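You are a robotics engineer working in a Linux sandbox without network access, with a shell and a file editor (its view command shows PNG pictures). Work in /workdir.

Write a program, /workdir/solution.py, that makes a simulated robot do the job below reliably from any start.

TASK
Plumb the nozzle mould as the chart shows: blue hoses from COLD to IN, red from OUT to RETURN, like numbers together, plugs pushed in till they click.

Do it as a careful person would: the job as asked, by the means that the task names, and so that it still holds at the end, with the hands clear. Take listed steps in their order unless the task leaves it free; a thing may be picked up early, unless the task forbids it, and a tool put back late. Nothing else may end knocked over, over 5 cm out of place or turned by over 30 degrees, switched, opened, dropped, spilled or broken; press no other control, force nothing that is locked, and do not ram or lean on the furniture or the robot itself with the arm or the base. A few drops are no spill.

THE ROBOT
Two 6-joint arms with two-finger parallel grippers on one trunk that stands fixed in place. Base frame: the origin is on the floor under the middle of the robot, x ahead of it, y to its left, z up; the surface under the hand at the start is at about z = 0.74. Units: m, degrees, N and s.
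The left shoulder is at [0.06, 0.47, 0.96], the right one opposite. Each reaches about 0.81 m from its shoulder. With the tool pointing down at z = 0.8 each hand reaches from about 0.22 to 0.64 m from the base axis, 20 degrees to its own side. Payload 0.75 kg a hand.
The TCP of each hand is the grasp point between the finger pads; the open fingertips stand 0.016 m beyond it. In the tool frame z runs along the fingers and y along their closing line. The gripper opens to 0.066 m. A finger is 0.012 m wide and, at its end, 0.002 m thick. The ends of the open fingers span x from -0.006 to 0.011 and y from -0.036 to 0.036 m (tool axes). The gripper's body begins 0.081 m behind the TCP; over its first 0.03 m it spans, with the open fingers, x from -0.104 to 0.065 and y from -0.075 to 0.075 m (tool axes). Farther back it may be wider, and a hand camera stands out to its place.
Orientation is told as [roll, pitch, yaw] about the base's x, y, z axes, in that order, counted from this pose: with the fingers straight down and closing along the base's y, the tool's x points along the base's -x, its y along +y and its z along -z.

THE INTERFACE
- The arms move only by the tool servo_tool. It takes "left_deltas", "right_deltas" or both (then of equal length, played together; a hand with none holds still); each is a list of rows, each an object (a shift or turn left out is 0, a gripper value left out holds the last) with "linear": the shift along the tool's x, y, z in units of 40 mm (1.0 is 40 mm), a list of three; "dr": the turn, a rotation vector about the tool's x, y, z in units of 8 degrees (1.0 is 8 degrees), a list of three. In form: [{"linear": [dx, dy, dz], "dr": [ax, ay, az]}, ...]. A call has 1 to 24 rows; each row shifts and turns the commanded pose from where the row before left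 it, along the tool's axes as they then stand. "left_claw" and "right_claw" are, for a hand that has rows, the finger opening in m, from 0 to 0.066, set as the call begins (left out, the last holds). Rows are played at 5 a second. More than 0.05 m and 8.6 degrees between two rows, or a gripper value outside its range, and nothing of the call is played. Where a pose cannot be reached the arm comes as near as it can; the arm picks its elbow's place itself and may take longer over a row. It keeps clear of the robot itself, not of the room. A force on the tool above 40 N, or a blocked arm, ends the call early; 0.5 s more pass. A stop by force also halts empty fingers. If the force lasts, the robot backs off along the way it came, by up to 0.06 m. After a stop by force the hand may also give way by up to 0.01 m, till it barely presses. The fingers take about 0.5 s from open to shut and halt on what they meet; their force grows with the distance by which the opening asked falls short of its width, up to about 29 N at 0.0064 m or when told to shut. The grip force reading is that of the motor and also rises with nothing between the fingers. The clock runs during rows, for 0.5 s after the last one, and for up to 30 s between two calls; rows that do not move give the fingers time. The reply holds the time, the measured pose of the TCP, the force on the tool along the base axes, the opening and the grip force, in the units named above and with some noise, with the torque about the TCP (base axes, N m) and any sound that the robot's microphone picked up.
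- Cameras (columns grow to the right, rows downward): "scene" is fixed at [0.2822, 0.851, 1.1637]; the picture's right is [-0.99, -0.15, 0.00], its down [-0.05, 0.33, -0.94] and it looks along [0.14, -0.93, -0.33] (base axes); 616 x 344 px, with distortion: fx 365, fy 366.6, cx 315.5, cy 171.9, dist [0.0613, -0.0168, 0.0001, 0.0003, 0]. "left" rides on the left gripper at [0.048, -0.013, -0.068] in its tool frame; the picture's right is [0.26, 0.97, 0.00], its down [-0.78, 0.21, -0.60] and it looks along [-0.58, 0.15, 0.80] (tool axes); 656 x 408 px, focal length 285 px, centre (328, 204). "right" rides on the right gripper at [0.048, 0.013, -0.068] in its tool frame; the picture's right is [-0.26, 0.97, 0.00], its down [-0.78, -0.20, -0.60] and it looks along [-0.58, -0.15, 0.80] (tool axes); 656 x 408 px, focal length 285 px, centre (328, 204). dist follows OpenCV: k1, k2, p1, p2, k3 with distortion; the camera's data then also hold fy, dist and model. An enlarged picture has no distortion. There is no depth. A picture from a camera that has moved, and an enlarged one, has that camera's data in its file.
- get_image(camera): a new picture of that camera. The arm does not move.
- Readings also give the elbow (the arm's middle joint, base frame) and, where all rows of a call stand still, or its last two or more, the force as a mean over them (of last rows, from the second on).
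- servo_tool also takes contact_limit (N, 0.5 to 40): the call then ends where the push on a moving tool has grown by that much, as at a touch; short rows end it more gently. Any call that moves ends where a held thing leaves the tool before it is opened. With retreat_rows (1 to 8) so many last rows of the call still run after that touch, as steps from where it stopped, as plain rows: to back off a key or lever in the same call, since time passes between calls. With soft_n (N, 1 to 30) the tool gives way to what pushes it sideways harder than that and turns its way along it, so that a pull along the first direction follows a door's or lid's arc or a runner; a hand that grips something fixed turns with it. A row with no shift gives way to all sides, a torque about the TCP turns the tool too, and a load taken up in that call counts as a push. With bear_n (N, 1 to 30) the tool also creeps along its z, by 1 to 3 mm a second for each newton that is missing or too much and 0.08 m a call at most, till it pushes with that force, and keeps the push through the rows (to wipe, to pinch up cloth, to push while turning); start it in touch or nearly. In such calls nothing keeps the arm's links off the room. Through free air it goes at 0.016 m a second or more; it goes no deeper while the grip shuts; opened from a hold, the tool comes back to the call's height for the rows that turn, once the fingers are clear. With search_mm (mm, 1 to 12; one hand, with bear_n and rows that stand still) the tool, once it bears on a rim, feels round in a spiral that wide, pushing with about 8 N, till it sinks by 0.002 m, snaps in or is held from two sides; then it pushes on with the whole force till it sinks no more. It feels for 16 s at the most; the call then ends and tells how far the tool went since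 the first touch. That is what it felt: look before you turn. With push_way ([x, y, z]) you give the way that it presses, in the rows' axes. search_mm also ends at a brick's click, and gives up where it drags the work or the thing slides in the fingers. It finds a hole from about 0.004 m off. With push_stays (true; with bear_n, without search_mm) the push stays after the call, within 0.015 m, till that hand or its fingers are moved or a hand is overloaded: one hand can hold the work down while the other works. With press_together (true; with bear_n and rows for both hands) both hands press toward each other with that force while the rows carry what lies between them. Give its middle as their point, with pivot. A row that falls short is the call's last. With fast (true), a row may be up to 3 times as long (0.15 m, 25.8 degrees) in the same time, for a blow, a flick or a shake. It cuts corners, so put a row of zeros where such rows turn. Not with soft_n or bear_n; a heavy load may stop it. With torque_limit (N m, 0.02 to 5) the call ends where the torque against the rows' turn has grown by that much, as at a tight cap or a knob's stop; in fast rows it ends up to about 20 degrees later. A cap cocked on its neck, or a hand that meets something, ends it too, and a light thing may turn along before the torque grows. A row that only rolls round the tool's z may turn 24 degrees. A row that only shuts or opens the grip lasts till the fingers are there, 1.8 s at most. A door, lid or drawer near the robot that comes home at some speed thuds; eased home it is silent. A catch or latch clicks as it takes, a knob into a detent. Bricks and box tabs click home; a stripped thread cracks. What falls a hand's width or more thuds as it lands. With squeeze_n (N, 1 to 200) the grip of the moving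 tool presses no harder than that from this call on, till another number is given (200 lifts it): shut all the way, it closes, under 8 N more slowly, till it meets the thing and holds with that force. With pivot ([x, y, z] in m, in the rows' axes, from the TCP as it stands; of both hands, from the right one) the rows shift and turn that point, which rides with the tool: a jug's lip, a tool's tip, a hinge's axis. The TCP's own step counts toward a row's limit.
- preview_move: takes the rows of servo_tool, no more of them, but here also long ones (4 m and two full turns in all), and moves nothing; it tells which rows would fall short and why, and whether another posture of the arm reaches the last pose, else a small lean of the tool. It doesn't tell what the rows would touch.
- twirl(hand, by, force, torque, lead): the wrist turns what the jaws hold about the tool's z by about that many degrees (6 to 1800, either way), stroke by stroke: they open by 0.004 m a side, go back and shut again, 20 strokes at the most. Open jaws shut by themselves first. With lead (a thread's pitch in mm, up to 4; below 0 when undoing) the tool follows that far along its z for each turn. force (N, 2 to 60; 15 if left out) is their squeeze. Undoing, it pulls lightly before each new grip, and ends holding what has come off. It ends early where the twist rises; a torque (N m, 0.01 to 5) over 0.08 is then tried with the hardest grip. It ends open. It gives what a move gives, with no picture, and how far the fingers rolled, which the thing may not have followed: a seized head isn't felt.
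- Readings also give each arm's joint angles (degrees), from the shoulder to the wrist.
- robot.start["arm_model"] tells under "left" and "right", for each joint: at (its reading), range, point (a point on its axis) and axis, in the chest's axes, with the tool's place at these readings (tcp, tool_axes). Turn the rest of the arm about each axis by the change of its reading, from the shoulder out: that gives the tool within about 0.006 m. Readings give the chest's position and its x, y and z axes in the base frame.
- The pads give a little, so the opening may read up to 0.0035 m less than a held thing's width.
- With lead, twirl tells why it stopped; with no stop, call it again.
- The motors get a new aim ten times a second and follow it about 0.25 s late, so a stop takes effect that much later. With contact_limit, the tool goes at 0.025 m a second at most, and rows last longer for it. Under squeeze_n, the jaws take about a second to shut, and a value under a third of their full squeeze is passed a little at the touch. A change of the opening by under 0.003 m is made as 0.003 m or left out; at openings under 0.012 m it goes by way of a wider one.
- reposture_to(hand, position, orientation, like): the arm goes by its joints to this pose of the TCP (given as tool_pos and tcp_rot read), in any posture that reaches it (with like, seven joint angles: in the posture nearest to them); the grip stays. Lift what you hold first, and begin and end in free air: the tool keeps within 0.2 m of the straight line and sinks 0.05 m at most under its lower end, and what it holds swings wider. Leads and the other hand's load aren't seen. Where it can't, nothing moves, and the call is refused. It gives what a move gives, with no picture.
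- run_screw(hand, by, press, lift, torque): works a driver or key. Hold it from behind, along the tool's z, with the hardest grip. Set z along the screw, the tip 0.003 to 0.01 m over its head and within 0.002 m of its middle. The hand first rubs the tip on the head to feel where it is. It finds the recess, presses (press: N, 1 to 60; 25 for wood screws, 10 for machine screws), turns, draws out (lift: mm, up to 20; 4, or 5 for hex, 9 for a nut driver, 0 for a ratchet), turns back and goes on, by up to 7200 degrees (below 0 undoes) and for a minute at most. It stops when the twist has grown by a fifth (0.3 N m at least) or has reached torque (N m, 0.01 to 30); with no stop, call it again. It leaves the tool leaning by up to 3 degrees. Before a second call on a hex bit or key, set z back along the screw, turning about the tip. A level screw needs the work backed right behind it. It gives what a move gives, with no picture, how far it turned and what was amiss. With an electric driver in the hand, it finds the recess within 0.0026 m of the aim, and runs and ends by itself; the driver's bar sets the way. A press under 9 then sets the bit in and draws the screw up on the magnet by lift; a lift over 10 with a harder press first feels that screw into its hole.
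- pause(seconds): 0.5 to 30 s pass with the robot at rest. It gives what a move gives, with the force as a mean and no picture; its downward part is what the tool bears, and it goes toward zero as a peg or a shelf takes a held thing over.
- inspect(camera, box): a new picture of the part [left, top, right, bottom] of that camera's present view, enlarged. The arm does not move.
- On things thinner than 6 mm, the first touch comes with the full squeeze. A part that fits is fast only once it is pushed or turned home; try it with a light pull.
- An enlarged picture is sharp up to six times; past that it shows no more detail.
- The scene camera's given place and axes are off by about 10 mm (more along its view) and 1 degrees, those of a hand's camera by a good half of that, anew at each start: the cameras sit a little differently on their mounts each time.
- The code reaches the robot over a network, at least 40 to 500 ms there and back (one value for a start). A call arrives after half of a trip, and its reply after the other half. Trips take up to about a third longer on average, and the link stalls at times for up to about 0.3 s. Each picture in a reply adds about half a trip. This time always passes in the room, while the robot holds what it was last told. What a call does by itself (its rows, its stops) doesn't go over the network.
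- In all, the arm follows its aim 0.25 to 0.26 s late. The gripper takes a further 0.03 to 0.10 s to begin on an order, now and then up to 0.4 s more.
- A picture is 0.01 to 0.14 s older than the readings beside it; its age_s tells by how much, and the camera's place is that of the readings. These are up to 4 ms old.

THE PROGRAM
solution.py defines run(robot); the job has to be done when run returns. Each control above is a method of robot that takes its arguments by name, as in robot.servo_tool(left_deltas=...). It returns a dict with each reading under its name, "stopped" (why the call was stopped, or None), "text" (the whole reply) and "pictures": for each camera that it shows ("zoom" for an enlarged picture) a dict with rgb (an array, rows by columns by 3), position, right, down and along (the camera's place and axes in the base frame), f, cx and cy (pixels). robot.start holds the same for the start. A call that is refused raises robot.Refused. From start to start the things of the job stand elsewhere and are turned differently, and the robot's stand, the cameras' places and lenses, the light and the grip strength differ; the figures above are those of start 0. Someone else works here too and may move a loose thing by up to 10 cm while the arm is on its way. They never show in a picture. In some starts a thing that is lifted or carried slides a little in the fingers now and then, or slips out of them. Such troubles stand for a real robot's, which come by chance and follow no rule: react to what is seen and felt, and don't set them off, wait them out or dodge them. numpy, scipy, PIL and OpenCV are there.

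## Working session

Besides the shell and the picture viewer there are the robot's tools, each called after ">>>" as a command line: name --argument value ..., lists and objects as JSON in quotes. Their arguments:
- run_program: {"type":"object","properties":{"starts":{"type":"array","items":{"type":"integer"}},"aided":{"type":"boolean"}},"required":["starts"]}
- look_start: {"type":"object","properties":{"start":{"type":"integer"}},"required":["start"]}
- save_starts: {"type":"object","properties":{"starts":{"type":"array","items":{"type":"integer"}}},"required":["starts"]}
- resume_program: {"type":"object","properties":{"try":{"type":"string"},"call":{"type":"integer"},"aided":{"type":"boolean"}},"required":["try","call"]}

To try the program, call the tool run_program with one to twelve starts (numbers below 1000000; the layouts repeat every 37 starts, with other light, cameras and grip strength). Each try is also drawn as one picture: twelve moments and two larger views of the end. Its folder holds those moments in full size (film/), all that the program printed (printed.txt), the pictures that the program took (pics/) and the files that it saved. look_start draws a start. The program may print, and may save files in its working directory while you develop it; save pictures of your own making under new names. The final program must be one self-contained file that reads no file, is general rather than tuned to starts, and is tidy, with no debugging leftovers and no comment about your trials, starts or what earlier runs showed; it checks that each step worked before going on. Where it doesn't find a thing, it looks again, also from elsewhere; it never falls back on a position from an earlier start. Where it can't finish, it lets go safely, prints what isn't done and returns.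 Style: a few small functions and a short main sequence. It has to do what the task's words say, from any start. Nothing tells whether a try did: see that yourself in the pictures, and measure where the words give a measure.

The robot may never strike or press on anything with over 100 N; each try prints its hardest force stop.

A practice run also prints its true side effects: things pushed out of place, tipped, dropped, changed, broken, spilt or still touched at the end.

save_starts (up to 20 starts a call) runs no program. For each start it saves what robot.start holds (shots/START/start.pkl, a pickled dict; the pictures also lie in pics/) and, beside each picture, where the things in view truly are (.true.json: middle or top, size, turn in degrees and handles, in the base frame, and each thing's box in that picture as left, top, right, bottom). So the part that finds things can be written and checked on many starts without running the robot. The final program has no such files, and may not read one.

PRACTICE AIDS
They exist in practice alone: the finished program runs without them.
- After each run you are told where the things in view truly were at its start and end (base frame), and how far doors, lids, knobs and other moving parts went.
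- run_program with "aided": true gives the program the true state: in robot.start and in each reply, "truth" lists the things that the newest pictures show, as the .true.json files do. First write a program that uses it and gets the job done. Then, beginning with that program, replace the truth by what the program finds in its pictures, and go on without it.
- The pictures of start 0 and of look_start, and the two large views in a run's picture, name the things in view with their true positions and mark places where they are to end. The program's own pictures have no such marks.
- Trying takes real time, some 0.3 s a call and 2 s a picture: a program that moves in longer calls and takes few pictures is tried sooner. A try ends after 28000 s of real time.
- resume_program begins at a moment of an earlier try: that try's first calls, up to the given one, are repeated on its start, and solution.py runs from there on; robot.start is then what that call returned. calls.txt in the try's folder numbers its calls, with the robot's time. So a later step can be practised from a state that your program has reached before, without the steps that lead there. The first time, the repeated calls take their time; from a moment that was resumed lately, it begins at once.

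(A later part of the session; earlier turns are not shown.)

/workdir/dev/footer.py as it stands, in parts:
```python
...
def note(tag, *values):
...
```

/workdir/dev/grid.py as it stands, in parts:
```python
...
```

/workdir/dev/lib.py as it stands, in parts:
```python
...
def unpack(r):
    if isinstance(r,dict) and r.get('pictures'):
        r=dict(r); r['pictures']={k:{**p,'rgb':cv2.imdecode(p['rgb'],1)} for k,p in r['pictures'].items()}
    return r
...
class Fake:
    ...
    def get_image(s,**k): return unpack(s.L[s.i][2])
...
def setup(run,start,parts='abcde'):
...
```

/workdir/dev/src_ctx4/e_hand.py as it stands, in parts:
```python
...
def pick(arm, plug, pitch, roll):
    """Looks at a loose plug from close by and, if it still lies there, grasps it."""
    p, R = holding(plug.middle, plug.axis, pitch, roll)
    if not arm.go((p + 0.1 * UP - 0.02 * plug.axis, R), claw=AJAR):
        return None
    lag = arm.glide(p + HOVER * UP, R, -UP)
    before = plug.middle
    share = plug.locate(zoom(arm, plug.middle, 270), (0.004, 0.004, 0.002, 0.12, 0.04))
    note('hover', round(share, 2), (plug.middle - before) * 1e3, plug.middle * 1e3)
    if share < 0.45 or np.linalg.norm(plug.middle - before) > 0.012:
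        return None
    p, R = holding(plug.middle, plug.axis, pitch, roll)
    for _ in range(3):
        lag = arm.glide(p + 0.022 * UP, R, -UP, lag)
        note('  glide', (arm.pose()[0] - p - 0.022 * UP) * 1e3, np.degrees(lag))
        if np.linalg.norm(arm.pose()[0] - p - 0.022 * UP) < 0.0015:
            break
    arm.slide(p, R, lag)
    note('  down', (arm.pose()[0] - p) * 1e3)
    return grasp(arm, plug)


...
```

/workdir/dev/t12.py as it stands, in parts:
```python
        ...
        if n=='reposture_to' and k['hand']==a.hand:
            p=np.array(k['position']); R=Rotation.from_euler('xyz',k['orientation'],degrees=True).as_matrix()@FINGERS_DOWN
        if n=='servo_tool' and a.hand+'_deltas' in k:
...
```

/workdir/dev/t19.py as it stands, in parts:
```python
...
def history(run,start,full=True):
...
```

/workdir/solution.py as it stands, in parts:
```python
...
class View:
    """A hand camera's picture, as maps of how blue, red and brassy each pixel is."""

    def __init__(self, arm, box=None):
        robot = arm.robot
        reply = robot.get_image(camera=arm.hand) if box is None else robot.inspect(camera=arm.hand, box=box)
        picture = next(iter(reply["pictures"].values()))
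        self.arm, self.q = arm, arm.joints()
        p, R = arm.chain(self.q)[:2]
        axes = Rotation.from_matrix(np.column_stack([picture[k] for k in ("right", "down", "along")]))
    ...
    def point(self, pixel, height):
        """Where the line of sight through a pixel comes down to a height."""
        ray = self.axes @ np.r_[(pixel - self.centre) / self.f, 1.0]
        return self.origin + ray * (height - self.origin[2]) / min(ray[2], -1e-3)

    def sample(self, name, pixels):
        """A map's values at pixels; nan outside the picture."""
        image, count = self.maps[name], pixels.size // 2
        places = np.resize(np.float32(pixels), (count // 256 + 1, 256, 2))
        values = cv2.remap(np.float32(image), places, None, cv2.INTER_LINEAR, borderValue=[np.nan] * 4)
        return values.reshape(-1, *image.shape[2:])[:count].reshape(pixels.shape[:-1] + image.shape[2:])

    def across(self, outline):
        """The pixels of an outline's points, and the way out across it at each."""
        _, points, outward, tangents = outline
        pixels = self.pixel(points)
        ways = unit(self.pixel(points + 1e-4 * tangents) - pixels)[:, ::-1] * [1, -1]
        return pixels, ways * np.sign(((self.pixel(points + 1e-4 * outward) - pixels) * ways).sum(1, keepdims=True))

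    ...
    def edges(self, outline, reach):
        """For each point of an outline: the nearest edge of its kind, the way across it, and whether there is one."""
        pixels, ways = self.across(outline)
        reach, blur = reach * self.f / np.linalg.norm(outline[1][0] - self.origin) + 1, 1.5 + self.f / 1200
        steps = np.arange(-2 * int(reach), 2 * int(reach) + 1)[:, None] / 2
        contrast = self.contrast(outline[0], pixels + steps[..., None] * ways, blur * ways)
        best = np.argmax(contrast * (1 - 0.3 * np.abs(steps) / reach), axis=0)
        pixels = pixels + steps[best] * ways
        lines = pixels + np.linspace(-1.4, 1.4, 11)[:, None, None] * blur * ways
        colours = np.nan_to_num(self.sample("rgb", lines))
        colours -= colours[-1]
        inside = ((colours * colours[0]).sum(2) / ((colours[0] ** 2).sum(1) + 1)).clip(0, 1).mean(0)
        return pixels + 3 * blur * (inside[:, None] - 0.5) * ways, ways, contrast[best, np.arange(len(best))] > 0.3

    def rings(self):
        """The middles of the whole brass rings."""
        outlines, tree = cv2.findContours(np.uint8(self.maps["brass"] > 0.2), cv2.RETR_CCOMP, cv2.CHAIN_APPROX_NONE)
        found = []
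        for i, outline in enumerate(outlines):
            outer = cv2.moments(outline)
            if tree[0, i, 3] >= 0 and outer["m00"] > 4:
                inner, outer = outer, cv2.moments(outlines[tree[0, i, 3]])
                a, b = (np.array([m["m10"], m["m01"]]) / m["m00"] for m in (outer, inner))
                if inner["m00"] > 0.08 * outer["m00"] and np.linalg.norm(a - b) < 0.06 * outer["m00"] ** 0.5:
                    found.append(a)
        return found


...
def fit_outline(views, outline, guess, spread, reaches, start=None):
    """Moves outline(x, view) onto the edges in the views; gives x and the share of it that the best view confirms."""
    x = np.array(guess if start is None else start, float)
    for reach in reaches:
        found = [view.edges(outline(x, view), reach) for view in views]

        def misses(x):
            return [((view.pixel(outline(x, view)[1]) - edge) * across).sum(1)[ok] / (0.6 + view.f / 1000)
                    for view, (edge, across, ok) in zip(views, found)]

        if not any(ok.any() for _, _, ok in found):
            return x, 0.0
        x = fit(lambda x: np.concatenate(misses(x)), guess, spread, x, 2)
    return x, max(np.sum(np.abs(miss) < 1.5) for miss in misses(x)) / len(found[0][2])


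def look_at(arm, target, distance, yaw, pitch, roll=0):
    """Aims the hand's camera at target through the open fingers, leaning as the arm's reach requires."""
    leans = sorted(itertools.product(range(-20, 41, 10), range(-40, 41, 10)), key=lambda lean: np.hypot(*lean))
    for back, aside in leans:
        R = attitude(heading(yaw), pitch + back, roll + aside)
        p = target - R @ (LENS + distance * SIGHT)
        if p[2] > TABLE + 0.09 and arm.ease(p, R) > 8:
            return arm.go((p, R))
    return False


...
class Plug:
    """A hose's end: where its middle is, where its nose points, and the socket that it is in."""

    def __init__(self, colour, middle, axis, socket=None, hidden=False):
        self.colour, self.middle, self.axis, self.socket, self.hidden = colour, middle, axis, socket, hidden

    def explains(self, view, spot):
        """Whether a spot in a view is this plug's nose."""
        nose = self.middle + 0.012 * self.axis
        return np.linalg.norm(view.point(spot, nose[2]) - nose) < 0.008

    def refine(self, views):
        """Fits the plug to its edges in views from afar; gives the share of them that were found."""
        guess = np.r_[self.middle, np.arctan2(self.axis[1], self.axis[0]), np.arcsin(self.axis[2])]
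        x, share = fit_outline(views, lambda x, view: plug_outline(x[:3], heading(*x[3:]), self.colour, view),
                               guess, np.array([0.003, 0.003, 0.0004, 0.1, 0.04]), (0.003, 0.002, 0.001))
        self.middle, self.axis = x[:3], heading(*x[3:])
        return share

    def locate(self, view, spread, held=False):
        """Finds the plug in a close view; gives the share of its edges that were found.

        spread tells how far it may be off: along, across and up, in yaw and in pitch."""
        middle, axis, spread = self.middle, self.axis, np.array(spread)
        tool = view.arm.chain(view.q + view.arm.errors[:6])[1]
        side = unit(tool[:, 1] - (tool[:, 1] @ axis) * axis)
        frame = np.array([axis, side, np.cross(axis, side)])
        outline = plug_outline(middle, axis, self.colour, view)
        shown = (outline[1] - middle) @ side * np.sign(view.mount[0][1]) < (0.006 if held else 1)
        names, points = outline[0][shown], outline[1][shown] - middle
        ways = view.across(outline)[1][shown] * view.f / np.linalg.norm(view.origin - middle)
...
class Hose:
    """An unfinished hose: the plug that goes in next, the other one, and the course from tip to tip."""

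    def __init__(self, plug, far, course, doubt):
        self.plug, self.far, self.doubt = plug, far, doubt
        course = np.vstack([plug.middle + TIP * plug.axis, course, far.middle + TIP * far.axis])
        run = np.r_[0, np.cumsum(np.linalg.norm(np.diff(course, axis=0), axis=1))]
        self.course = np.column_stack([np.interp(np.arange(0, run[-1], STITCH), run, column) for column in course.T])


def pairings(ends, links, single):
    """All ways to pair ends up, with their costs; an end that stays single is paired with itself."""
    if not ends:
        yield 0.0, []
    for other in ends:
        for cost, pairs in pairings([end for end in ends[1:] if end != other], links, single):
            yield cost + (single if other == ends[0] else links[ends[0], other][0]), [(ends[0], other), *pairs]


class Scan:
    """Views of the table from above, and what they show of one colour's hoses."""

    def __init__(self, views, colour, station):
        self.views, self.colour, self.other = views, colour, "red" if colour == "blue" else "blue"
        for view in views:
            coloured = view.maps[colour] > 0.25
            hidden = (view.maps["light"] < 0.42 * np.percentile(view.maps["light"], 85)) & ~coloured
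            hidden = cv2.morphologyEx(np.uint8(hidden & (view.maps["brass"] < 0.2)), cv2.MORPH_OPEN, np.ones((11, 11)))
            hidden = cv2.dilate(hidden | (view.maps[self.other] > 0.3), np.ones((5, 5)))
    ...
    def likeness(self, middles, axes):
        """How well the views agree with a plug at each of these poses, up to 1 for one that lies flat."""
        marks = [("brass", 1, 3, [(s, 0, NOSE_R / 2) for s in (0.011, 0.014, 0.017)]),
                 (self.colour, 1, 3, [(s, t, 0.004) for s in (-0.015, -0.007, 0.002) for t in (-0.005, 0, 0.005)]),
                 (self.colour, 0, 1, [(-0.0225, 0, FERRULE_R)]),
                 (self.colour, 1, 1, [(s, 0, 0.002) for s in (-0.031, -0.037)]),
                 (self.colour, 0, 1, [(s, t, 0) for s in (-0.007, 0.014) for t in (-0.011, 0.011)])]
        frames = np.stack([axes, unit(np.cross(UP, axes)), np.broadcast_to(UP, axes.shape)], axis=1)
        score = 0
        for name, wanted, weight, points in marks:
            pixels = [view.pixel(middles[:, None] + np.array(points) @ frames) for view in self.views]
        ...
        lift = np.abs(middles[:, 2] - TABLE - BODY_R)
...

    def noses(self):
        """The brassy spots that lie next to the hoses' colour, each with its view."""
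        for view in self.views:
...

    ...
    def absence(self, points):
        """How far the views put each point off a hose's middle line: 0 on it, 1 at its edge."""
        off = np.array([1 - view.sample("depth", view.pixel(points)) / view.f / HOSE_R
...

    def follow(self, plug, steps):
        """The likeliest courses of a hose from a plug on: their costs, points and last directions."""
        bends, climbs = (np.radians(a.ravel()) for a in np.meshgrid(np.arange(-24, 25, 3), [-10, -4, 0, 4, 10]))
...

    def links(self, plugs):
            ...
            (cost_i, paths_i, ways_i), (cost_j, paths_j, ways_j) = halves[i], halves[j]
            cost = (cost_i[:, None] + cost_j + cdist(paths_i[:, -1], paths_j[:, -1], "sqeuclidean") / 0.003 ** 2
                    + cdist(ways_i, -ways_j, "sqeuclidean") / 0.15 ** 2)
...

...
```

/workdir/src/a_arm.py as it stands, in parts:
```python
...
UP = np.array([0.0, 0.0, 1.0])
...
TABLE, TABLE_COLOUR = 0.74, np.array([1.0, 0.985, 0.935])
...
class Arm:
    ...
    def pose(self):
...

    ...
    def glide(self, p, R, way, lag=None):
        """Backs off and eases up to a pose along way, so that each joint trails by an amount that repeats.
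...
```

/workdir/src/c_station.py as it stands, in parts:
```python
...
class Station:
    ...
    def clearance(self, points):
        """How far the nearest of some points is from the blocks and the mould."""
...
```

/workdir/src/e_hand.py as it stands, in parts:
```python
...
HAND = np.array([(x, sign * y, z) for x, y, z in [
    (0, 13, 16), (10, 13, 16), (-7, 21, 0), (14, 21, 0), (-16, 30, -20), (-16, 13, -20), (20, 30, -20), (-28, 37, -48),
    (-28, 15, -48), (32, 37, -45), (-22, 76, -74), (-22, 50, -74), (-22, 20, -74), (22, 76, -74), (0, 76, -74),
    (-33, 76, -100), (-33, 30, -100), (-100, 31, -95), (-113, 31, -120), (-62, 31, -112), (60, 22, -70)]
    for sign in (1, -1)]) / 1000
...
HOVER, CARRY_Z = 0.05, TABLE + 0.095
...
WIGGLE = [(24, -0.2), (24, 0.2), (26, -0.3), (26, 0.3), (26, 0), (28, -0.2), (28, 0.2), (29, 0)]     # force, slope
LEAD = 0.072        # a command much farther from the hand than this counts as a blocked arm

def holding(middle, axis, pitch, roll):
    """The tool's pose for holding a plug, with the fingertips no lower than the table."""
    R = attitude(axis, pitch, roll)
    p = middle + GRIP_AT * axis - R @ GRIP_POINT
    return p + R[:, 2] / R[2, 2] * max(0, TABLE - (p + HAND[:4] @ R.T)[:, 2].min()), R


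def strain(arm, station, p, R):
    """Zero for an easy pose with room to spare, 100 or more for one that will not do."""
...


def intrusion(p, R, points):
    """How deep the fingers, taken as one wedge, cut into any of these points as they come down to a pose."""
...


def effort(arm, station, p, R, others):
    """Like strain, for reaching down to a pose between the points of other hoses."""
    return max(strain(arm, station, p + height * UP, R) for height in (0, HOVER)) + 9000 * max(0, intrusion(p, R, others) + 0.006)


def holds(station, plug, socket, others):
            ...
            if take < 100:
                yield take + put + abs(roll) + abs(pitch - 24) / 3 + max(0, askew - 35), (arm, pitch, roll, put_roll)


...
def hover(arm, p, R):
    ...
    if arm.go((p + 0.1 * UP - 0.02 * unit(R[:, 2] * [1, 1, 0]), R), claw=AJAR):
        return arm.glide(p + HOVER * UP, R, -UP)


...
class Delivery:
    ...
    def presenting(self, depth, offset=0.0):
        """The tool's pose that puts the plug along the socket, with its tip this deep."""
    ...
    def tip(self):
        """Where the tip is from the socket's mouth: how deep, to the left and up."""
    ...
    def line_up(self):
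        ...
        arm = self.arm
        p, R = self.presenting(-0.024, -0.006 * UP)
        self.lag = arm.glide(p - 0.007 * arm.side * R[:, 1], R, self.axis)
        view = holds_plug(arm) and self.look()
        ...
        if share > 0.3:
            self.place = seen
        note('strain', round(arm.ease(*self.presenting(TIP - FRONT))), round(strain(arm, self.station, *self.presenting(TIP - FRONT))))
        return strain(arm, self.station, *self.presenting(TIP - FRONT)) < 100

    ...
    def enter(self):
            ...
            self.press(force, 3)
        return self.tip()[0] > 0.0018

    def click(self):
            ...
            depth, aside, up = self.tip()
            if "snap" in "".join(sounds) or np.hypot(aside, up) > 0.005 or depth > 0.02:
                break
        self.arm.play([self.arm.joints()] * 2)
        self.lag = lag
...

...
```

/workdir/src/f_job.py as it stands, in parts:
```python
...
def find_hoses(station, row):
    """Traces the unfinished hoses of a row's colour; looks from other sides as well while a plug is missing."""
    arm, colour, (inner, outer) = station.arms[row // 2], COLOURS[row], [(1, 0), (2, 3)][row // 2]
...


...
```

```bash
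cd /workdir/dev; python3 - <<'E'
from lib import *
out=[]
for rn in (29,32,33,34):
  for d in sorted(glob.glob(f'/workdir/runs/{rn:03d}_start*')):
    s=int(d.split('start')[-1]); ns,L,arms,st=setup(rn,s,'abcdef'); globals().update(ns)
    for i,(n,k,r) in enumerate(L):
        if n=='note' and k=='MOVE': a=arms[r[3]=='right']; mv=r; mi=i
        if n=='note' and k=='hover':
            a.reply=next(r for n,k,r in L[i::-1] if isinstance(r,dict) and 'left_tool_pos' in r); p,R=a.pose()
            j=next((j for j in range(i,i+14) if L[j][0]=='note' and L[j][1].strip() in('grip','DONE')),None)
            if L[j][1].strip()=='grip':
                a.reply=L[j-1][2]; p,R=a.pose()
            else: p=p-0.05*UP
            out.append(([round(1e3*st.clearance(p+h*UP+HAND@R.T)) for h in (0,0.03,0.06)],rn,s,mi,mv[1].round(3),mv[4:6],L[j][1]))
for o in sorted(out,key=lambda o:min(o[0]))[:22]: print(o)
print(len(out))
E
```

```text
([2, 2, 2], 34, 33, 906, array([ 0.488, -0.417,  0.748]), (35, 7), 'DONE')
([2, 2, 2], 34, 33, 931, array([ 0.488, -0.417,  0.748]), (35, 7), 'DONE')
([4, 4, 14], 32, 9, 345, array([ 0.521, -0.113,  0.75 ]), (25, 7), '  grip')
([4, 12, 12], 33, 24, 89, array([ 0.49 , -0.167,  0.747]), (20, -7), '  grip')
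([5, 33, 37], 33, 22, 316, array([ 0.427, -0.27 ,  0.747]), (25, 14), '  grip')
([5, 15, 18], 33, 24, 253, array([ 0.438, -0.088,  0.747]), (20, 7), '  grip')
([6, 9, 16], 32, 19, 314, array([ 0.474, -0.156,  0.748]), (20, -14), '  grip')
([6, 6, 14], 33, 27, 87, array([ 0.514, -0.244,  0.748]), (20, 0), '  grip')
([7, 9, 17], 29, 16, 352, array([ 0.453, -0.101,  0.748]), (25, 14), '  grip')
([7, 10, 23], 29, 17, 360, array([ 0.519, -0.331,  0.747]), (25, 14), '  grip')
([7, 28, 28], 32, 11, 89, array([ 0.493, -0.188,  0.747]), (20, 0), '  grip')
([7, 14, 14], 33, 23, 89, array([ 0.517, -0.198,  0.748]), (20, 0), '  grip')
([7, 17, 17], 33, 26, 87, array([ 0.455, -0.225,  0.747]), (20, 0), '  grip')
([7, 20, 21], 34, 0, 89, array([ 0.487, -0.175,  0.747]), (20, 0), '  grip')
([7, 33, 59], 34, 31, 89, array([0.488, 0.069, 0.748]), (25, 0), '  grip')
([7, 27, 54], 34, 32, 170, array([ 0.467, -0.192,  0.748]), (20, 0), '  grip')
([7, 18, 20], 34, 35, 217, array([0.442, 0.088, 0.748]), (20, 0), '  grip')
([8, 8, 8], 32, 14, 87, array([ 0.514, -0.233,  0.748]), (20, 0), '  grip')
([8, 32, 33], 32, 14, 162, array([ 0.482, -0.145,  0.748]), (20, 0), '  grip')
([8, 16, 22], 32, 17, 87, array([ 0.514, -0.196,  0.747]), (20, 0), '  grip')
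([8, 38, 39], 32, 21, 251, array([ 0.492, -0.258,  0.748]), (20, 0), '  grip')
([8, 19, 32], 32, 21, 324, array([ 0.516, -0.312,  0.748]), (20, 7), '  grip')
410
```

```bash
cd /workdir; python3 - <<'E'
def sub(f,a,b):
    s=open(f).read(); assert s.count(a)==1,(f,a,s.count(a)); open(f,'w').write(s.replace(a,b))
f='src/e_hand.py'
sub(f,'''with the fingertips no lower than the table."""''','''with the fingertips at most just touching the table."""''')
sub(f,'max(0, TABLE - (p + HAND[:4]','max(0, TABLE - 0.0015 - (p + HAND[:4]')
sub(f,'''    return max(strain(arm, station, p + height * UP, R) for height in (0, HOVER)) + 9000 * max(0, intrusion(p, R, others) + 0.006)
''','''    worst = max(strain(arm, station, p + sway, R) for sway in ([0, 0, 0], [0, 0.011, HOVER], [0, -0.011, HOVER]))
    return worst + 9000 * max(0, intrusion(p, R, others) + 0.006)
''')
sub(f,'yield take + put + abs(roll) +','yield take + put + roll ** 2 / 7 +')
sub(f,'''        return arm.glide(p + HOVER * UP, R, -UP)
''','''        lag = arm.glide(p + HOVER * UP, R, -UP)
        return None if arm.reply["stopped"] else lag
''')
sub(f,'''        p, R = self.presenting(-0.024, -0.006 * UP)
''','''        p, R = self.presenting(-0.024, (0.004 - 0.03 * self.held[1][2]) * UP)     # low enough to bare the socket
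''')
sub(f,'''            self.place = seen
''','''            self.place = seen + SINK * UP
''')
sub(f,'''LEAD = 0.072 ''','''SINK = 0.0005       # the tip sinks by this much as it slides in
LEAD = 0.072 ''')
sub(f,'return self.tip()[0] > 0.0018','return self.tip()[0] > 0.0016')
sub(f,'''            if "snap" in "".join(sounds) or np.hypot(aside, up) > 0.005 or depth > 0.02:
                break
''','''            on_rim, slipping = force >= 20 and depth < 0.005, np.hypot(aside, up) > 0.005 or depth > 0.02
            if "snap" in "".join(sounds) or on_rim or slipping:
                break
''')
E
sh dev/build.sh; sed -n '/^def free_hand/,/^def fill/p' src/f_job.py; grep -n "def seat" -A14 src/e_hand.py
```

```text
def free_hand(station, arm):
    """Gives an arm the table to itself, and has it let go in the end."""
    park(station.arms[arm is station.arms[0]])
    with contextlib.suppress(OutOfReach, arm.robot.Refused):
        yield
    let_go(arm)


def fill(station, rows):
224:    def seat(self):
225-        """Pushes the entered plug home, with a new grip if need be. Gives "home", "loose" or, if it is out, None."""
226-        for _ in range(3):
227-            if self.click():
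228-                return "home"
229-            seen, (depth, aside, up) = self.look(), self.tip()
230-            note('seat', self.tip() * 1e3)
231-            if not seen or depth < 0.004 or np.hypot(aside, up) > 0.003:
232-                return None
233-            self.arm.grip(AJAR)
234-            self.arm.grip(0.0)
235-            self.look()
236-        return "loose"
237-
238-    def finish(self):
```

```bash
cd /workdir/dev; cat t19.py; for r in 28 29 32 33 34; do python3 t19.py $r $(ls -d ../runs/0${r}_start* | sed 's/.*start//') 2>&1 | cut -c1-200; done | head -70
```

```text
"history of the seated plugs' depth, from the truth"
from lib import *
def history(run,start,full=True):
    L=load(run,start); H={}; marks=[]
    for i,(n,k,r) in enumerate(L):
        if n=='note':
            if k in('MOVE','DONE'): marks.append((i,k))
            continue
        if not isinstance(r,dict): continue
        for t in r.get('truth') or []:
            c=t['centre']
            if 'plug' in t['name'] and abs(c[2]-0.79)<0.0016 and abs(t['tilt']-90)<4:
                face=min((0.45,0.5,0.55),key=lambda f:abs(f-0.005-c[0])); out=round((face-0.005-c[0])*1e3)
                if out>8: continue
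                key=next((y for y in H if abs(y-c[1])<0.005),c[1]); h=H.setdefault(key,[])
                if not h or h[-1][1]!=out: h.append((i,out))
    return {y:h for y,h in sorted(H.items(),reverse=True)}
if __name__=='__main__':
    for s in sys.argv[2:]:
        H=history(sys.argv[1],s); print(s,len(H),' '.join(f'{y}:{h}' for y,h in H.items() if any(o for i,o in h)))
10 10 0.2:[(853, 6), (855, 5), (859, 4), (863, 0)] 0.155:[(800, 7), (802, 5), (806, 4), (808, 0)] 0.11:[(747, 6), (749, 5), (751, 4), (753, 1), (755, 0)] -0.048:[(387, 6), (389, 5), (393, 4), (395, 0)
13 10 0.25:[(637, 7), (639, 6), (641, 5), (643, 4), (647, 0)] 0.205:[(580, 7), (582, 5), (586, 4), (590, 1)] 0.16:[(521, 7), (523, 5), (529, 4), (533, 0)] 0.003:[(468, 6), (470, 5), (474, 4), (476, 0)
2 10 0.3:[(600, 8), (602, 6), (604, 5), (610, 4), (612, 1), (614, 0)] 0.255:[(659, 7), (661, 5), (667, 4), (671, 1), (673, 0)] 0.21:[(766, 8), (768, 6), (770, 5), (774, 4), (778, 0)] 0.053:[(439, 6), 
4 10 0.2:[(648, 7), (650, 6), (652, 5), (656, 4), (660, 0)] 0.155:[(528, 7), (530, 5), (536, 4), (538, 1), (540, 0)] 0.11:[(587, 6), (589, 5), (593, 4), (599, 0)] -0.048:[(339, 7), (341, 5), (347, 4),
7 11 0.25:[(718, 7), (720, 5), (724, 4), (726, 0)] 0.205:[(661, 7), (663, 6), (665, 5), (669, 4), (671, 2), (673, 0)] 0.16:[(777, 7), (779, 5), (783, 4), (787, 0)] 0.003:[(396, 7), (398, 6), (400, 5),
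9 10 0.201:[(844, 7), (846, 6), (848, 5), (850, 4), (856, 0)] 0.11:[(767, 7), (769, 6), (773, 5), (785, 4), (791, 0)] -0.047:[(460, 7), (462, 6), (466, 5), (468, 4), (472, 0), (477, 1)] -0.138:[(320, 
11 4 0.053:[(404, 6), (406, 5), (408, 4), (414, 0)] -0.037:[(328, 7), (330, 6), (334, 5), (338, 4), (342, 0), (347, 1)] -0.083:[(271, 6), (273, 5), (275, 4), (279, 0)] -0.173:[(188, 8), (190, 5), (194
12 10 0.3:[(652, 7), (654, 6), (656, 5), (658, 4), (660, 2), (662, 0)] 0.255:[(526, 7), (528, 5), (532, 4), (536, 0)] 0.21:[(592, 7), (594, 6), (596, 5), (598, 4), (604, 0)] 0.053:[(324, 7), (326, 6),
14 10 0.25:[(1013, 7), (1015, 6), (1017, 5), (1021, 4), (1025, 1), (1027, 0)] 0.205:[(869, 8), (871, 6), (873, 5), (879, 4), (885, 0)] 0.16:[(933, 8), (935, 6), (937, 5), (941, 4), (947, 0)] 0.003:[(2
15 11 0.4:[(644, 7), (646, 6), (648, 5), (650, 4), (656, 0)] 0.355:[(578, 7), (580, 5), (586, 4), (588, 3), (590, 1), (592, 0)] 0.31:[(520, 7), (522, 6), (524, 5), (528, 4), (530, 0)] 0.153:[(211, 6),
16 12 0.4:[(656, 6), (658, 5), (662, 4), (664, 0)] 0.355:[(598, 7), (600, 6), (602, 5), (604, 2), (606, 0)] 0.31:[(538, 7), (540, 6), (542, 5), (548, 4), (550, 1), (552, 0)] 0.153:[(117, 6), (121, 5),
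17 10 0.2:[(982, 7), (984, 6), (986, 5), (990, 4), (994, 1), (996, 0)] 0.155:[(886, 7), (888, 6), (890, 5), (892, 4), (898, 0)] 0.11:[(826, 7), (828, 6), (830, 5), (832, 4), (834, 1), (836, 0)] -0.047
5 11 0.3:[(669, 7), (671, 6), (673, 5), (677, 2), (679, 0)] 0.255:[(571, 6), (573, 5), (577, 4), (581, 0)] 0.21:[(509, 7), (511, 6), (513, 5), (515, 4), (519, 0)] 0.053:[(381, 6), (385, 5), (389, 4), 
9 10 0.201:[(1316, 7), (1318, 6), (1320, 5), (1324, 3), (1326, 0)] 0.155:[(1236, 6), (1238, 5), (1242, 4), (1246, 0)] 0.11:[(1174, 8), (1176, 6), (1178, 5), (1182, 4), (1186, 0)] -0.047:[(442, 7), (44
11 10 0.3:[(576, 7), (578, 5), (582, 4), (588, 0)] 0.255:[(640, 7), (642, 6), (644, 5), (646, 4), (648, 1), (650, 0)] 0.21:[(512, 7), (514, 6), (516, 5), (520, 4), (522, 0)] 0.053:[(396, 6), (398, 5),
14 10 0.25:[(703, 7), (705, 6), (707, 5), (711, 4), (715, 0)] 0.205:[(557, 8), (559, 6), (563, 5), (567, 4), (571, 3), (573, 0)] 0.16:[(625, 6), (627, 5), (631, 4), (635, 1)] 0.003:[(479, 7), (481, 5)
17 10 0.2:[(717, 7), (719, 5), (723, 4), (727, 1)] 0.155:[(657, 6), (659, 5), (663, 4), (667, 1), (669, 0)] 0.11:[(601, 6), (603, 5), (605, 4), (607, 0)] -0.047:[(539, 6), (541, 5), (545, 4), (553, 0)
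18 10 0.25:[(674, 8), (676, 6), (678, 5), (682, 4), (684, 1)] 0.205:[(616, 6), (618, 5), (624, 4), (626, 1), (628, 0)] 0.16:[(554, 6), (558, 5), (560, 4), (564, 1)] 0.003:[(437, 6), (439, 5), (443, 4)
19 10 0.251:[(596, 7), (598, 6), (600, 5), (602, 4), (604, 1), (606, 0)] 0.205:[(538, 7), (540, 5), (542, 4), (548, 0)] 0.16:[(652, 6), (656, 5), (658, 4), (662, 2), (664, 0)] 0.003:[(122, 6), (124, 5
20 11 0.3:[(673, 7), (675, 6), (677, 5), (679, 4), (685, 0)] 0.255:[(737, 7), (739, 6), (741, 5), (743, 4), (747, 0)] 0.21:[(605, 7), (607, 6), (609, 5), (611, 4), (615, 1)] 0.053:[(289, 6), (293, 5),
21 10 0.2:[(675, 7), (677, 6), (679, 5), (685, 4), (689, 1), (691, 0)] 0.155:[(609, 8), (611, 6), (613, 5), (617, 4), (621, 0)] 0.11:[(549, 7), (551, 6), (553, 5), (557, 4), (561, 0)] -0.048:[(482, 7)
9 12 0.2:[(704, 7), (706, 6), (708, 5), (710, 4), (714, 1)] 0.156:[(768, 6), (772, 5), (776, 4), (780, 1), (782, 0)] 0.11:[(638, 7), (640, 6), (642, 5), (646, 4), (650, 1), (652, 0)] -0.046:[(504, 7),
22 10 0.2:[(671, 7), (673, 5), (677, 4), (681, 1), (683, 0)] 0.155:[(605, 7), (607, 5), (613, 4), (615, 0)] 0.11:[(543, 7), (545, 5), (549, 4), (551, 0)] -0.048:[(119, 6), (121, 5), (125, 4), (129, 0)
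23 10 0.3:[(643, 6), (645, 5), (647, 4), (649, 0)] 0.256:[(519, 7), (521, 6), (523, 5), (525, 4), (527, 0)] 0.21:[(579, 6), (581, 5), (585, 4), (589, 0)] 0.053:[(401, 6), (403, 5), (405, 4), (409, 0)]
24 11 0.3:[(700, 7), (702, 5), (706, 4), (708, 0)] 0.255:[(642, 6), (644, 5), (648, 4), (652, 0)] 0.21:[(556, 7), (558, 6), (560, 5), (564, 4), (566, 1)] 0.053:[(208, 7), (210, 5), (216, 4), (218, 0)]
25 10 0.3:[(687, 7), (689, 5), (695, 4), (699, 0)] 0.255:[(611, 7), (613, 5), (617, 4), (621, 2), (623, 0)] 0.21:[(549, 7), (551, 5), (555, 4), (557, 1), (559, 0)] 0.053:[(115, 7), (117, 6), (119, 5),
26 10 0.25:[(661, 7), (663, 6), (665, 5), (667, 4), (671, 0)] 0.205:[(603, 7), (605, 5), (609, 4), (611, 0)] 0.16:[(541, 7), (543, 6), (545, 5), (549, 4), (551, 3), (553, 0)] 0.003:[(339, 7), (341, 6)
27 10 0.2:[(685, 7), (687, 6), (689, 5), (691, 4), (695, 0)] 0.155:[(617, 7), (619, 6), (621, 5), (627, 4), (631, 0)] 0.11:[(563, 8), (565, 6), (567, 5), (569, 4), (571, 0)] -0.047:[(499, 7), (503, 6)
28 10 0.4:[(640, 7), (642, 6), (644, 5), (648, 4), (650, 1)] 0.355:[(582, 7), (584, 5), (588, 4), (590, 1), (592, 0)] 0.31:[(508, 7), (510, 5), (514, 4), (518, 1)] 0.153:[(392, 7), (394, 5), (398, 4),
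29 10 0.3:[(754, 7), (756, 6), (758, 5), (760, 4), (764, 0)] 0.255:[(618, 8), (620, 7), (622, 6), (624, 5), (626, 4), (630, 0)] 0.21:[(680, 7), (682, 6), (684, 5), (686, 4), (688, 0)] 0.053:[(350, 8),
0 10 0.3:[(627, 7), (629, 6), (631, 5), (635, 4), (641, 0)] 0.255:[(553, 6), (555, 5), (559, 4), (565, 0)] 0.21:[(689, 7), (691, 5), (695, 4), (697, 3), (699, 0)] 0.053:[(287, 7), (289, 6), (291, 5), 
30 10 0.2:[(743, 7), (745, 6), (747, 5), (753, 4), (755, 1)] 0.155:[(687, 6), (689, 5), (693, 4), (695, 0)] 0.11:[(627, 6), (631, 5), (635, 4), (639, 0)] -0.048:[(438, 7), (440, 5), (442, 4), (448, 1)
31 10 0.3:[(695, 6), (697, 5), (701, 4), (703, 0)] 0.255:[(629, 7), (631, 5), (635, 4), (637, 1), (639, 0)] 0.21:[(563, 7), (565, 6), (567, 5), (573, 4), (577, 0)] 0.053:[(139, 7), (141, 5), (145, 4),
32 10 0.3:[(698, 7), (700, 6), (702, 5), (704, 4), (708, 0)] 0.255:[(638, 7), (640, 6), (642, 5), (646, 4), (648, 0)] 0.21:[(578, 7), (580, 6), (582, 5), (586, 4), (590, 1), (592, 0)] 0.053:[(301, 7),
33 10 0.35:[(758, 7), (760, 6), (762, 5), (766, 4), (768, 0)] 0.305:[(686, 7), (688, 6), (690, 5), (694, 4), (698, 0)] 0.26:[(628, 7), (630, 5), (634, 4), (638, 1), (640, 0)] 0.103:[(133, 7), (135, 6)
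34 11 0.35:[(663, 7), (665, 6), (667, 5), (669, 4), (675, 0)] 0.305:[(601, 7), (603, 5), (609, 4), (611, 1), (613, 0)] 0.26:[(539, 7), (541, 6), (543, 5), (547, 4), (549, 0)] 0.103:[(415, 7), (417, 6)
35 10 0.35:[(709, 6), (713, 4), (717, 0)] 0.305:[(643, 7), (645, 5), (649, 4), (653, 0)] 0.26:[(587, 7), (589, 5), (595, 4), (597, 0)] 0.103:[(245, 6), (247, 5), (251, 4), (255, 0)] 0.058:[(467, 7), (
36 11 0.3:[(947, 7), (949, 6), (951, 5), (955, 4), (959, 0)] 0.255:[(889, 7), (891, 6), (893, 5), (897, 4), (899, 3), (901, 0)] 0.21:[(833, 6), (835, 5), (837, 4), (839, 1), (841, 0)] 0.052:[(595, 7),
```

```bash
cd /workdir/dev; python3 - <<'E'
from t19 import *
n=0
for rn in (28,29,32,33,34):
  for d in sorted(glob.glob(f'/workdir/runs/{rn:03d}_start*')):
    s=int(d.split('start')[-1])
    for y,h in history(rn,s).items():
        k=next((k for k,(i,o) in enumerate(h) if o<=1),None); n+=1
        if k is None or max(o for i,o in h[k:])>1: print(rn,s,y,h)
print(n)
E
```

```text
28 10 -0.269 [(196, -22), (211, 7), (213, 6), (215, 5), (221, 4), (223, 0)]
28 4 -0.426 [(767, -24), (784, 6), (786, 5), (788, 4), (790, 0)]
32 19 -0.422 [(769, -23), (783, 7), (785, 6), (789, 5), (791, 4), (793, 0)]
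385
```

```bash
cd /workdir; cp -r src dev/src_ctx6; cat > src/a_arm.py <<'E'
"""Plumbs the nozzle mould: blue hoses from COLD n to IN n, red ones from OUT n to RETURN n.

The arms first view the sockets from several sides, which tells where these are and how the arms and their
cameras differ from the readings. Then each plug is found, grasped, lined up by sight and pushed till it clicks.
Lengths are in metres, in the base frame unless said otherwise.
"""
import contextlib
import copy
import functools
import itertools

import cv2
import numpy as np
from scipy.spatial.distance import cdist
from scipy.spatial.transform import Rotation

# ---------------------------------------------------------------- Geometry

UP = np.array([0.0, 0.0, 1.0])
FINGERS_DOWN = np.diag([-1.0, 1.0, -1.0])
TABLE, TABLE_COLOUR = 0.74, np.array([1.0, 0.985, 0.935])


def unit(v):
    return v / np.linalg.norm(v, axis=-1, keepdims=True)


def turn(w):
    return cv2.Rodrigues(np.asarray(w, float))[0]


def rotvec(R):
    return Rotation.from_matrix(R).as_rotvec()


def heading(yaw, rise=0.0):
    return np.array([np.cos(yaw) * np.cos(rise), np.sin(yaw) * np.cos(rise), np.sin(rise)])


def angle_about(axis, u, v):
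    return np.arctan2(axis @ np.cross(u, v), u @ v - (u @ axis) * (v @ axis))


def attitude(axis, pitch, roll=0.0):
    """Tool axes for holding a rod along axis, leaning back by pitch and sideways by roll (degrees)."""
    side = unit(np.cross(UP, axis))
    level = np.column_stack([axis, side, np.cross(axis, side)])
    return level @ Rotation.from_euler("XY", [roll, -pitch], degrees=True).as_matrix() @ FINGERS_DOWN


def fit(misses, guess, spread, start=None, rounds=6):
    """Robust least squares: makes misses(x), given in units of their usual size, small near guess."""
    x = np.array(guess if start is None else start, float)
    for _ in range(rounds):
        r = misses(x)
        J = np.array([misses(x + 1e-4 * step) - r for step in np.diag(spread)]).T / 1e-4
        weights = 1 / (1 + (r / max(1.5, 2 * np.median(np.abs(r)))) ** 2)
        slope = J.T @ (weights * r) + (x - guess) / spread
        x -= spread * np.linalg.solve(J.T * weights @ J + np.eye(len(x)), slope)
    return x


# ---------------------------------------------------------------- The arms

JOINTS = [0, 1, 3, 4, 5, 6]                                     # the third of the seven readings is no joint
STIFFNESS = np.array([75.0, 265.0, 260.0, 65.0, 175.0, 30.0])   # N m / rad
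SLACK = np.radians([0.7, 1.0, 0.6, 0.6, 0.4, 0.7])              # how far friction lets each joint trail
SAG = np.radians([0.0, -0.3, -0.7, 0.0, 0.2, 0.0])              # the lag when reaching forward or down
OPEN, CLEAR, AJAR, SHUT = 0.066, 0.034, 0.022, 0.0              # finger openings


class OutOfReach(Exception):
    """No joint angles give the pose that was asked for."""


class Arm:
    """One arm, addressed by its true pose: the readings plus the errors that Station.calibrate finds."""

    def __init__(self, robot, hand):
        self.robot, self.hand, self.reply = robot, hand, robot.start
        model = robot.start["arm_model"][hand]
        chest, origin = np.array(robot.start["chest axes"]).T, np.array(robot.start["chest position"])
        self.limits = np.radians(np.array(model["range"])[JOINTS])
        self.points = np.array(model["point"])[JOINTS] @ chest.T + origin
        self.axes = unit(np.array(model["axis"])[JOINTS] @ chest.T)
        self.tcp = chest @ model["tcp"] + origin
        self.tool = Rotation.from_matrix(chest @ np.array(model["tool_axes"]).T).as_matrix()
        self.tcp, self.tool, self.points, self.axes = self.chain(-np.radians(np.array(model["at"])[JOINTS]))
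        self.side = np.sign(self.points[0, 1])
        self.errors = np.zeros(12)          # joint offsets, camera shift, camera turn
        self.drag = np.zeros(6)             # the way each joint trailed in the last glide
        self.sounds, self.whole_view = [], None
        self.assume(self.joints())
        pixels = robot.start["pictures"][hand]["rgb"].reshape(-1, 3)
        table = np.median(pixels[pixels.min(1) > np.percentile(pixels.min(1), 70)], axis=0)
        self.white = (table / table[0] / TABLE_COLOUR).astype(np.float32)

    def chain(self, q):
        """TCP, tool axes, and a point and the axis of each joint at the angles q."""
        R, t, points, axes = np.eye(3), np.zeros(3), [], []
        for point, axis, angle in zip(self.points, self.axes, q):
            points.append(R @ point + t)
            axes.append(R @ axis)
            R = R @ turn(axis * angle)
            t = points[-1] - R @ point
        return R @ self.tcp + t, R @ self.tool, np.array(points), np.array(axes)

    def jacobian(self, q):
        p, _, points, axes = self.chain(q)
        return np.vstack([np.cross(axes, p - points).T, axes.T])

    def solve(self, p, R):
        """Joint angles for a pose, with the elbow up; None out of reach."""
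        shoulder, elbow, wrist = self.points[[1, 2, 4]]
        goal = p + R @ self.tool.T @ (wrist - self.tcp) - shoulder
        upper, fore = elbow - shoulder, wrist - elbow
        a, b = np.linalg.norm(upper), np.linalg.norm(fore)
        bend = (goal @ goal - a * a - b * b) / (2 * a * b)
        if abs(bend) > 0.995:
            return None
        q1 = angle_about(self.axes[0], np.cross(self.axes[1], UP), goal)
        q3 = np.arccos(bend) - angle_about(self.axes[2], upper, fore)
        swing, fold = turn(self.axes[0] * q1), turn(self.axes[2] * q3)
        q2 = angle_about(self.axes[1], upper + fold @ fore, swing.T @ goal)
        rest = (swing @ turn(self.axes[1] * q2) @ fold).T @ R @ self.tool.T
        frame = np.column_stack([self.axes[3], self.axes[4], np.cross(self.axes[3], self.axes[4])])
        m = frame.T @ rest @ frame
        q4, q5, q6 = np.arctan2(m[1, 0], -m[2, 0]), np.arccos(np.clip(m[0, 0], -1, 1)), np.arctan2(m[0, 1], m[0, 2])
        return self.polish(np.array([q1, q2, q3, q4, q5, q6]), p, R)

    def polish(self, q, p, R):
        """Corrects angles that nearly give a pose."""
        for _ in range(2):
            at, axes = self.chain(q)[:2]
            J = self.jacobian(q)
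            q = q + np.linalg.solve(J.T @ J + 1e-5 * np.eye(6), J.T @ np.r_[p - at, rotvec(R @ axes.T)])
        return q

    def aim(self, p, R):
        """The motors' angles for a true pose."""
        q = self.solve(p, R)
        if q is None:
            raise OutOfReach
        return q - self.errors[:6]

    def ease(self, p, R):
        """Degrees to spare at a pose before a joint's limit, a straight elbow or a straight wrist."""
        q = self.solve(p, R)
        if q is None:
            return -90.0
        spare = np.degrees(np.r_[q - self.limits[:, 0], self.limits[:, 1] - q, q[2], q[4]])
        return (spare - np.r_[np.zeros(12), 20, 8]).min()

    def joints(self):
        """The motors' angles, sharpened by the finer reading of the tool's pose."""
        q = np.radians(np.array(self.reply[self.hand + "_joint angles"])[JOINTS])
        R = Rotation.from_euler("xyz", self.reply[self.hand + "_tcp_rot"], degrees=True).as_matrix()
        return self.polish(q, np.array(self.reply[self.hand + "_tool_pos"]), R @ FINGERS_DOWN)

    def pose(self):
        return self.chain(self.joints() + self.errors[:6])[:2]

    def width(self):
        return self.reply[self.hand + "_grip_width"]

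    def assume(self, q):
        """Takes these angles as the command that the next rows start from."""
        self.command, self.order = q, self.chain(q)[:2]

    def sync(self):
        """Makes the robot's commanded pose the one that is kept here, a little higher if it may not stay."""
        p, R = self.chain(self.joints())[:2]
        orientation = Rotation.from_matrix(R @ FINGERS_DOWN).as_euler("xyz", degrees=True).tolist()
        for goal in p, p + 0.02 * UP, p + [0.02, 0, 0.05]:
            with contextlib.suppress(self.robot.Refused):
                self.reply = self.robot.reposture_to(hand=self.hand, position=goal.tolist(), orientation=orientation,
                                                     like=self.reply[self.hand + "_joint angles"])
                self.assume(self.polish(self.joints(), goal, R))
                return
        self.assume(self.joints())

    def rows(self, path, longest=1.0):
        """Rows from the present command through the sets of motor angles in path, and the pose that they end in."""
        rows, (p, R) = [], self.order
        for p1, R1 in (self.chain(q)[:2] for q in path):
            parts = int(max(np.linalg.norm(p1 - p) / 0.04, np.linalg.norm(rotvec(R.T @ R1)) / 0.14) / longest) + 1
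            for left in range(parts, 0, -1):
                # The robot rounds each row to 0.1 mm and 0.01 degrees; the next row makes up for it.
                shift, twist = (R.T @ (p1 - p) / left).round(4), np.degrees(rotvec(R.T @ R1) / left).round(2)
                rows.append({"linear": (shift / 0.04).tolist(), "dr": (twist / 8).tolist()})
                p, R = p + R @ shift, R @ turn(np.radians(twist))
        return rows, (p, R)

    def play(self, path, claw=None):
        """Commands the sets of motor angles in path; False if the arm was stopped or fell short."""
        rows, end = self.rows(path)
        options = {} if claw is None else {self.hand + "_claw": claw}
        for i in range(0, len(rows), 24):
            self.reply = self.robot.servo_tool(**{self.hand + "_deltas": rows[i:i + 24]}, **options)
            self.sounds.append(str(self.reply.get("heard", "")))
            if self.reply["stopped"]:
                self.assume(self.joints())
                return False
            if "out of reach" in self.reply["text"]:
                self.sync()
                return False
        self.command, self.order = path[-1], end
        return True

    def line(self, q0, q1, step):
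        """Angles that take the TCP straight from q0 to q1 while the wrist's joints turn evenly."""
        (p0, R0), (p1, R1) = self.chain(q0)[:2], self.chain(q1)[:2]
        n = int(max(np.linalg.norm(p1 - p0) / step, np.abs(q1 - q0).max() / 0.12,
                    np.linalg.norm(rotvec(R0.T @ R1)) / 0.1)) + 1
        path = []
        for share in np.arange(1, n + 1) / n:
            q = q0 + share * (q1 - q0)
            for _ in range(3):
                J = self.jacobian(q)[:3, :3]
                miss = p0 + share * (p1 - p0) - self.chain(q)[0]
                q[:3] += np.linalg.solve(J.T @ J + 1e-4 * np.eye(3), J.T @ miss)
            path.append(q)
        return path

    def route(self, poses, step):
        """Motor angles that lead through true poses (position, tool axes); None if one is out of reach."""
        path = [self.command]
        for q in (self.solve(*pose) for pose in poses):
            if q is None:
                return None
            path += self.line(path[-1], q - self.errors[:6], step)
        return path[1:]

    def go(self, *poses, step=0.035, claw=None):
        """Moves through true poses; False if it did not get there."""
        path = self.route(poses, step)
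        return bool(path) and self.play(path, claw)

    def can_go(self, *poses):
        path = self.route(poses, 0.035)
        if not path:
            return False
        rows = self.rows(path[::-len(path) // 24][::-1], longest=100)[0]
        return "short" not in self.robot.preview_move(**{self.hand + "_deltas": rows})["text"]

    def glide(self, p, R, way, lag=None):
        """Backs off and eases up to a pose along way, so that each joint trails by an amount that repeats.

        Leads the command by lag, and gives a better value for it."""
        goal, trust = self.aim(p, R), 0.4
        rates = np.linalg.solve(self.jacobian(goal), np.r_[way, 0, 0, 0])
        if lag is None:
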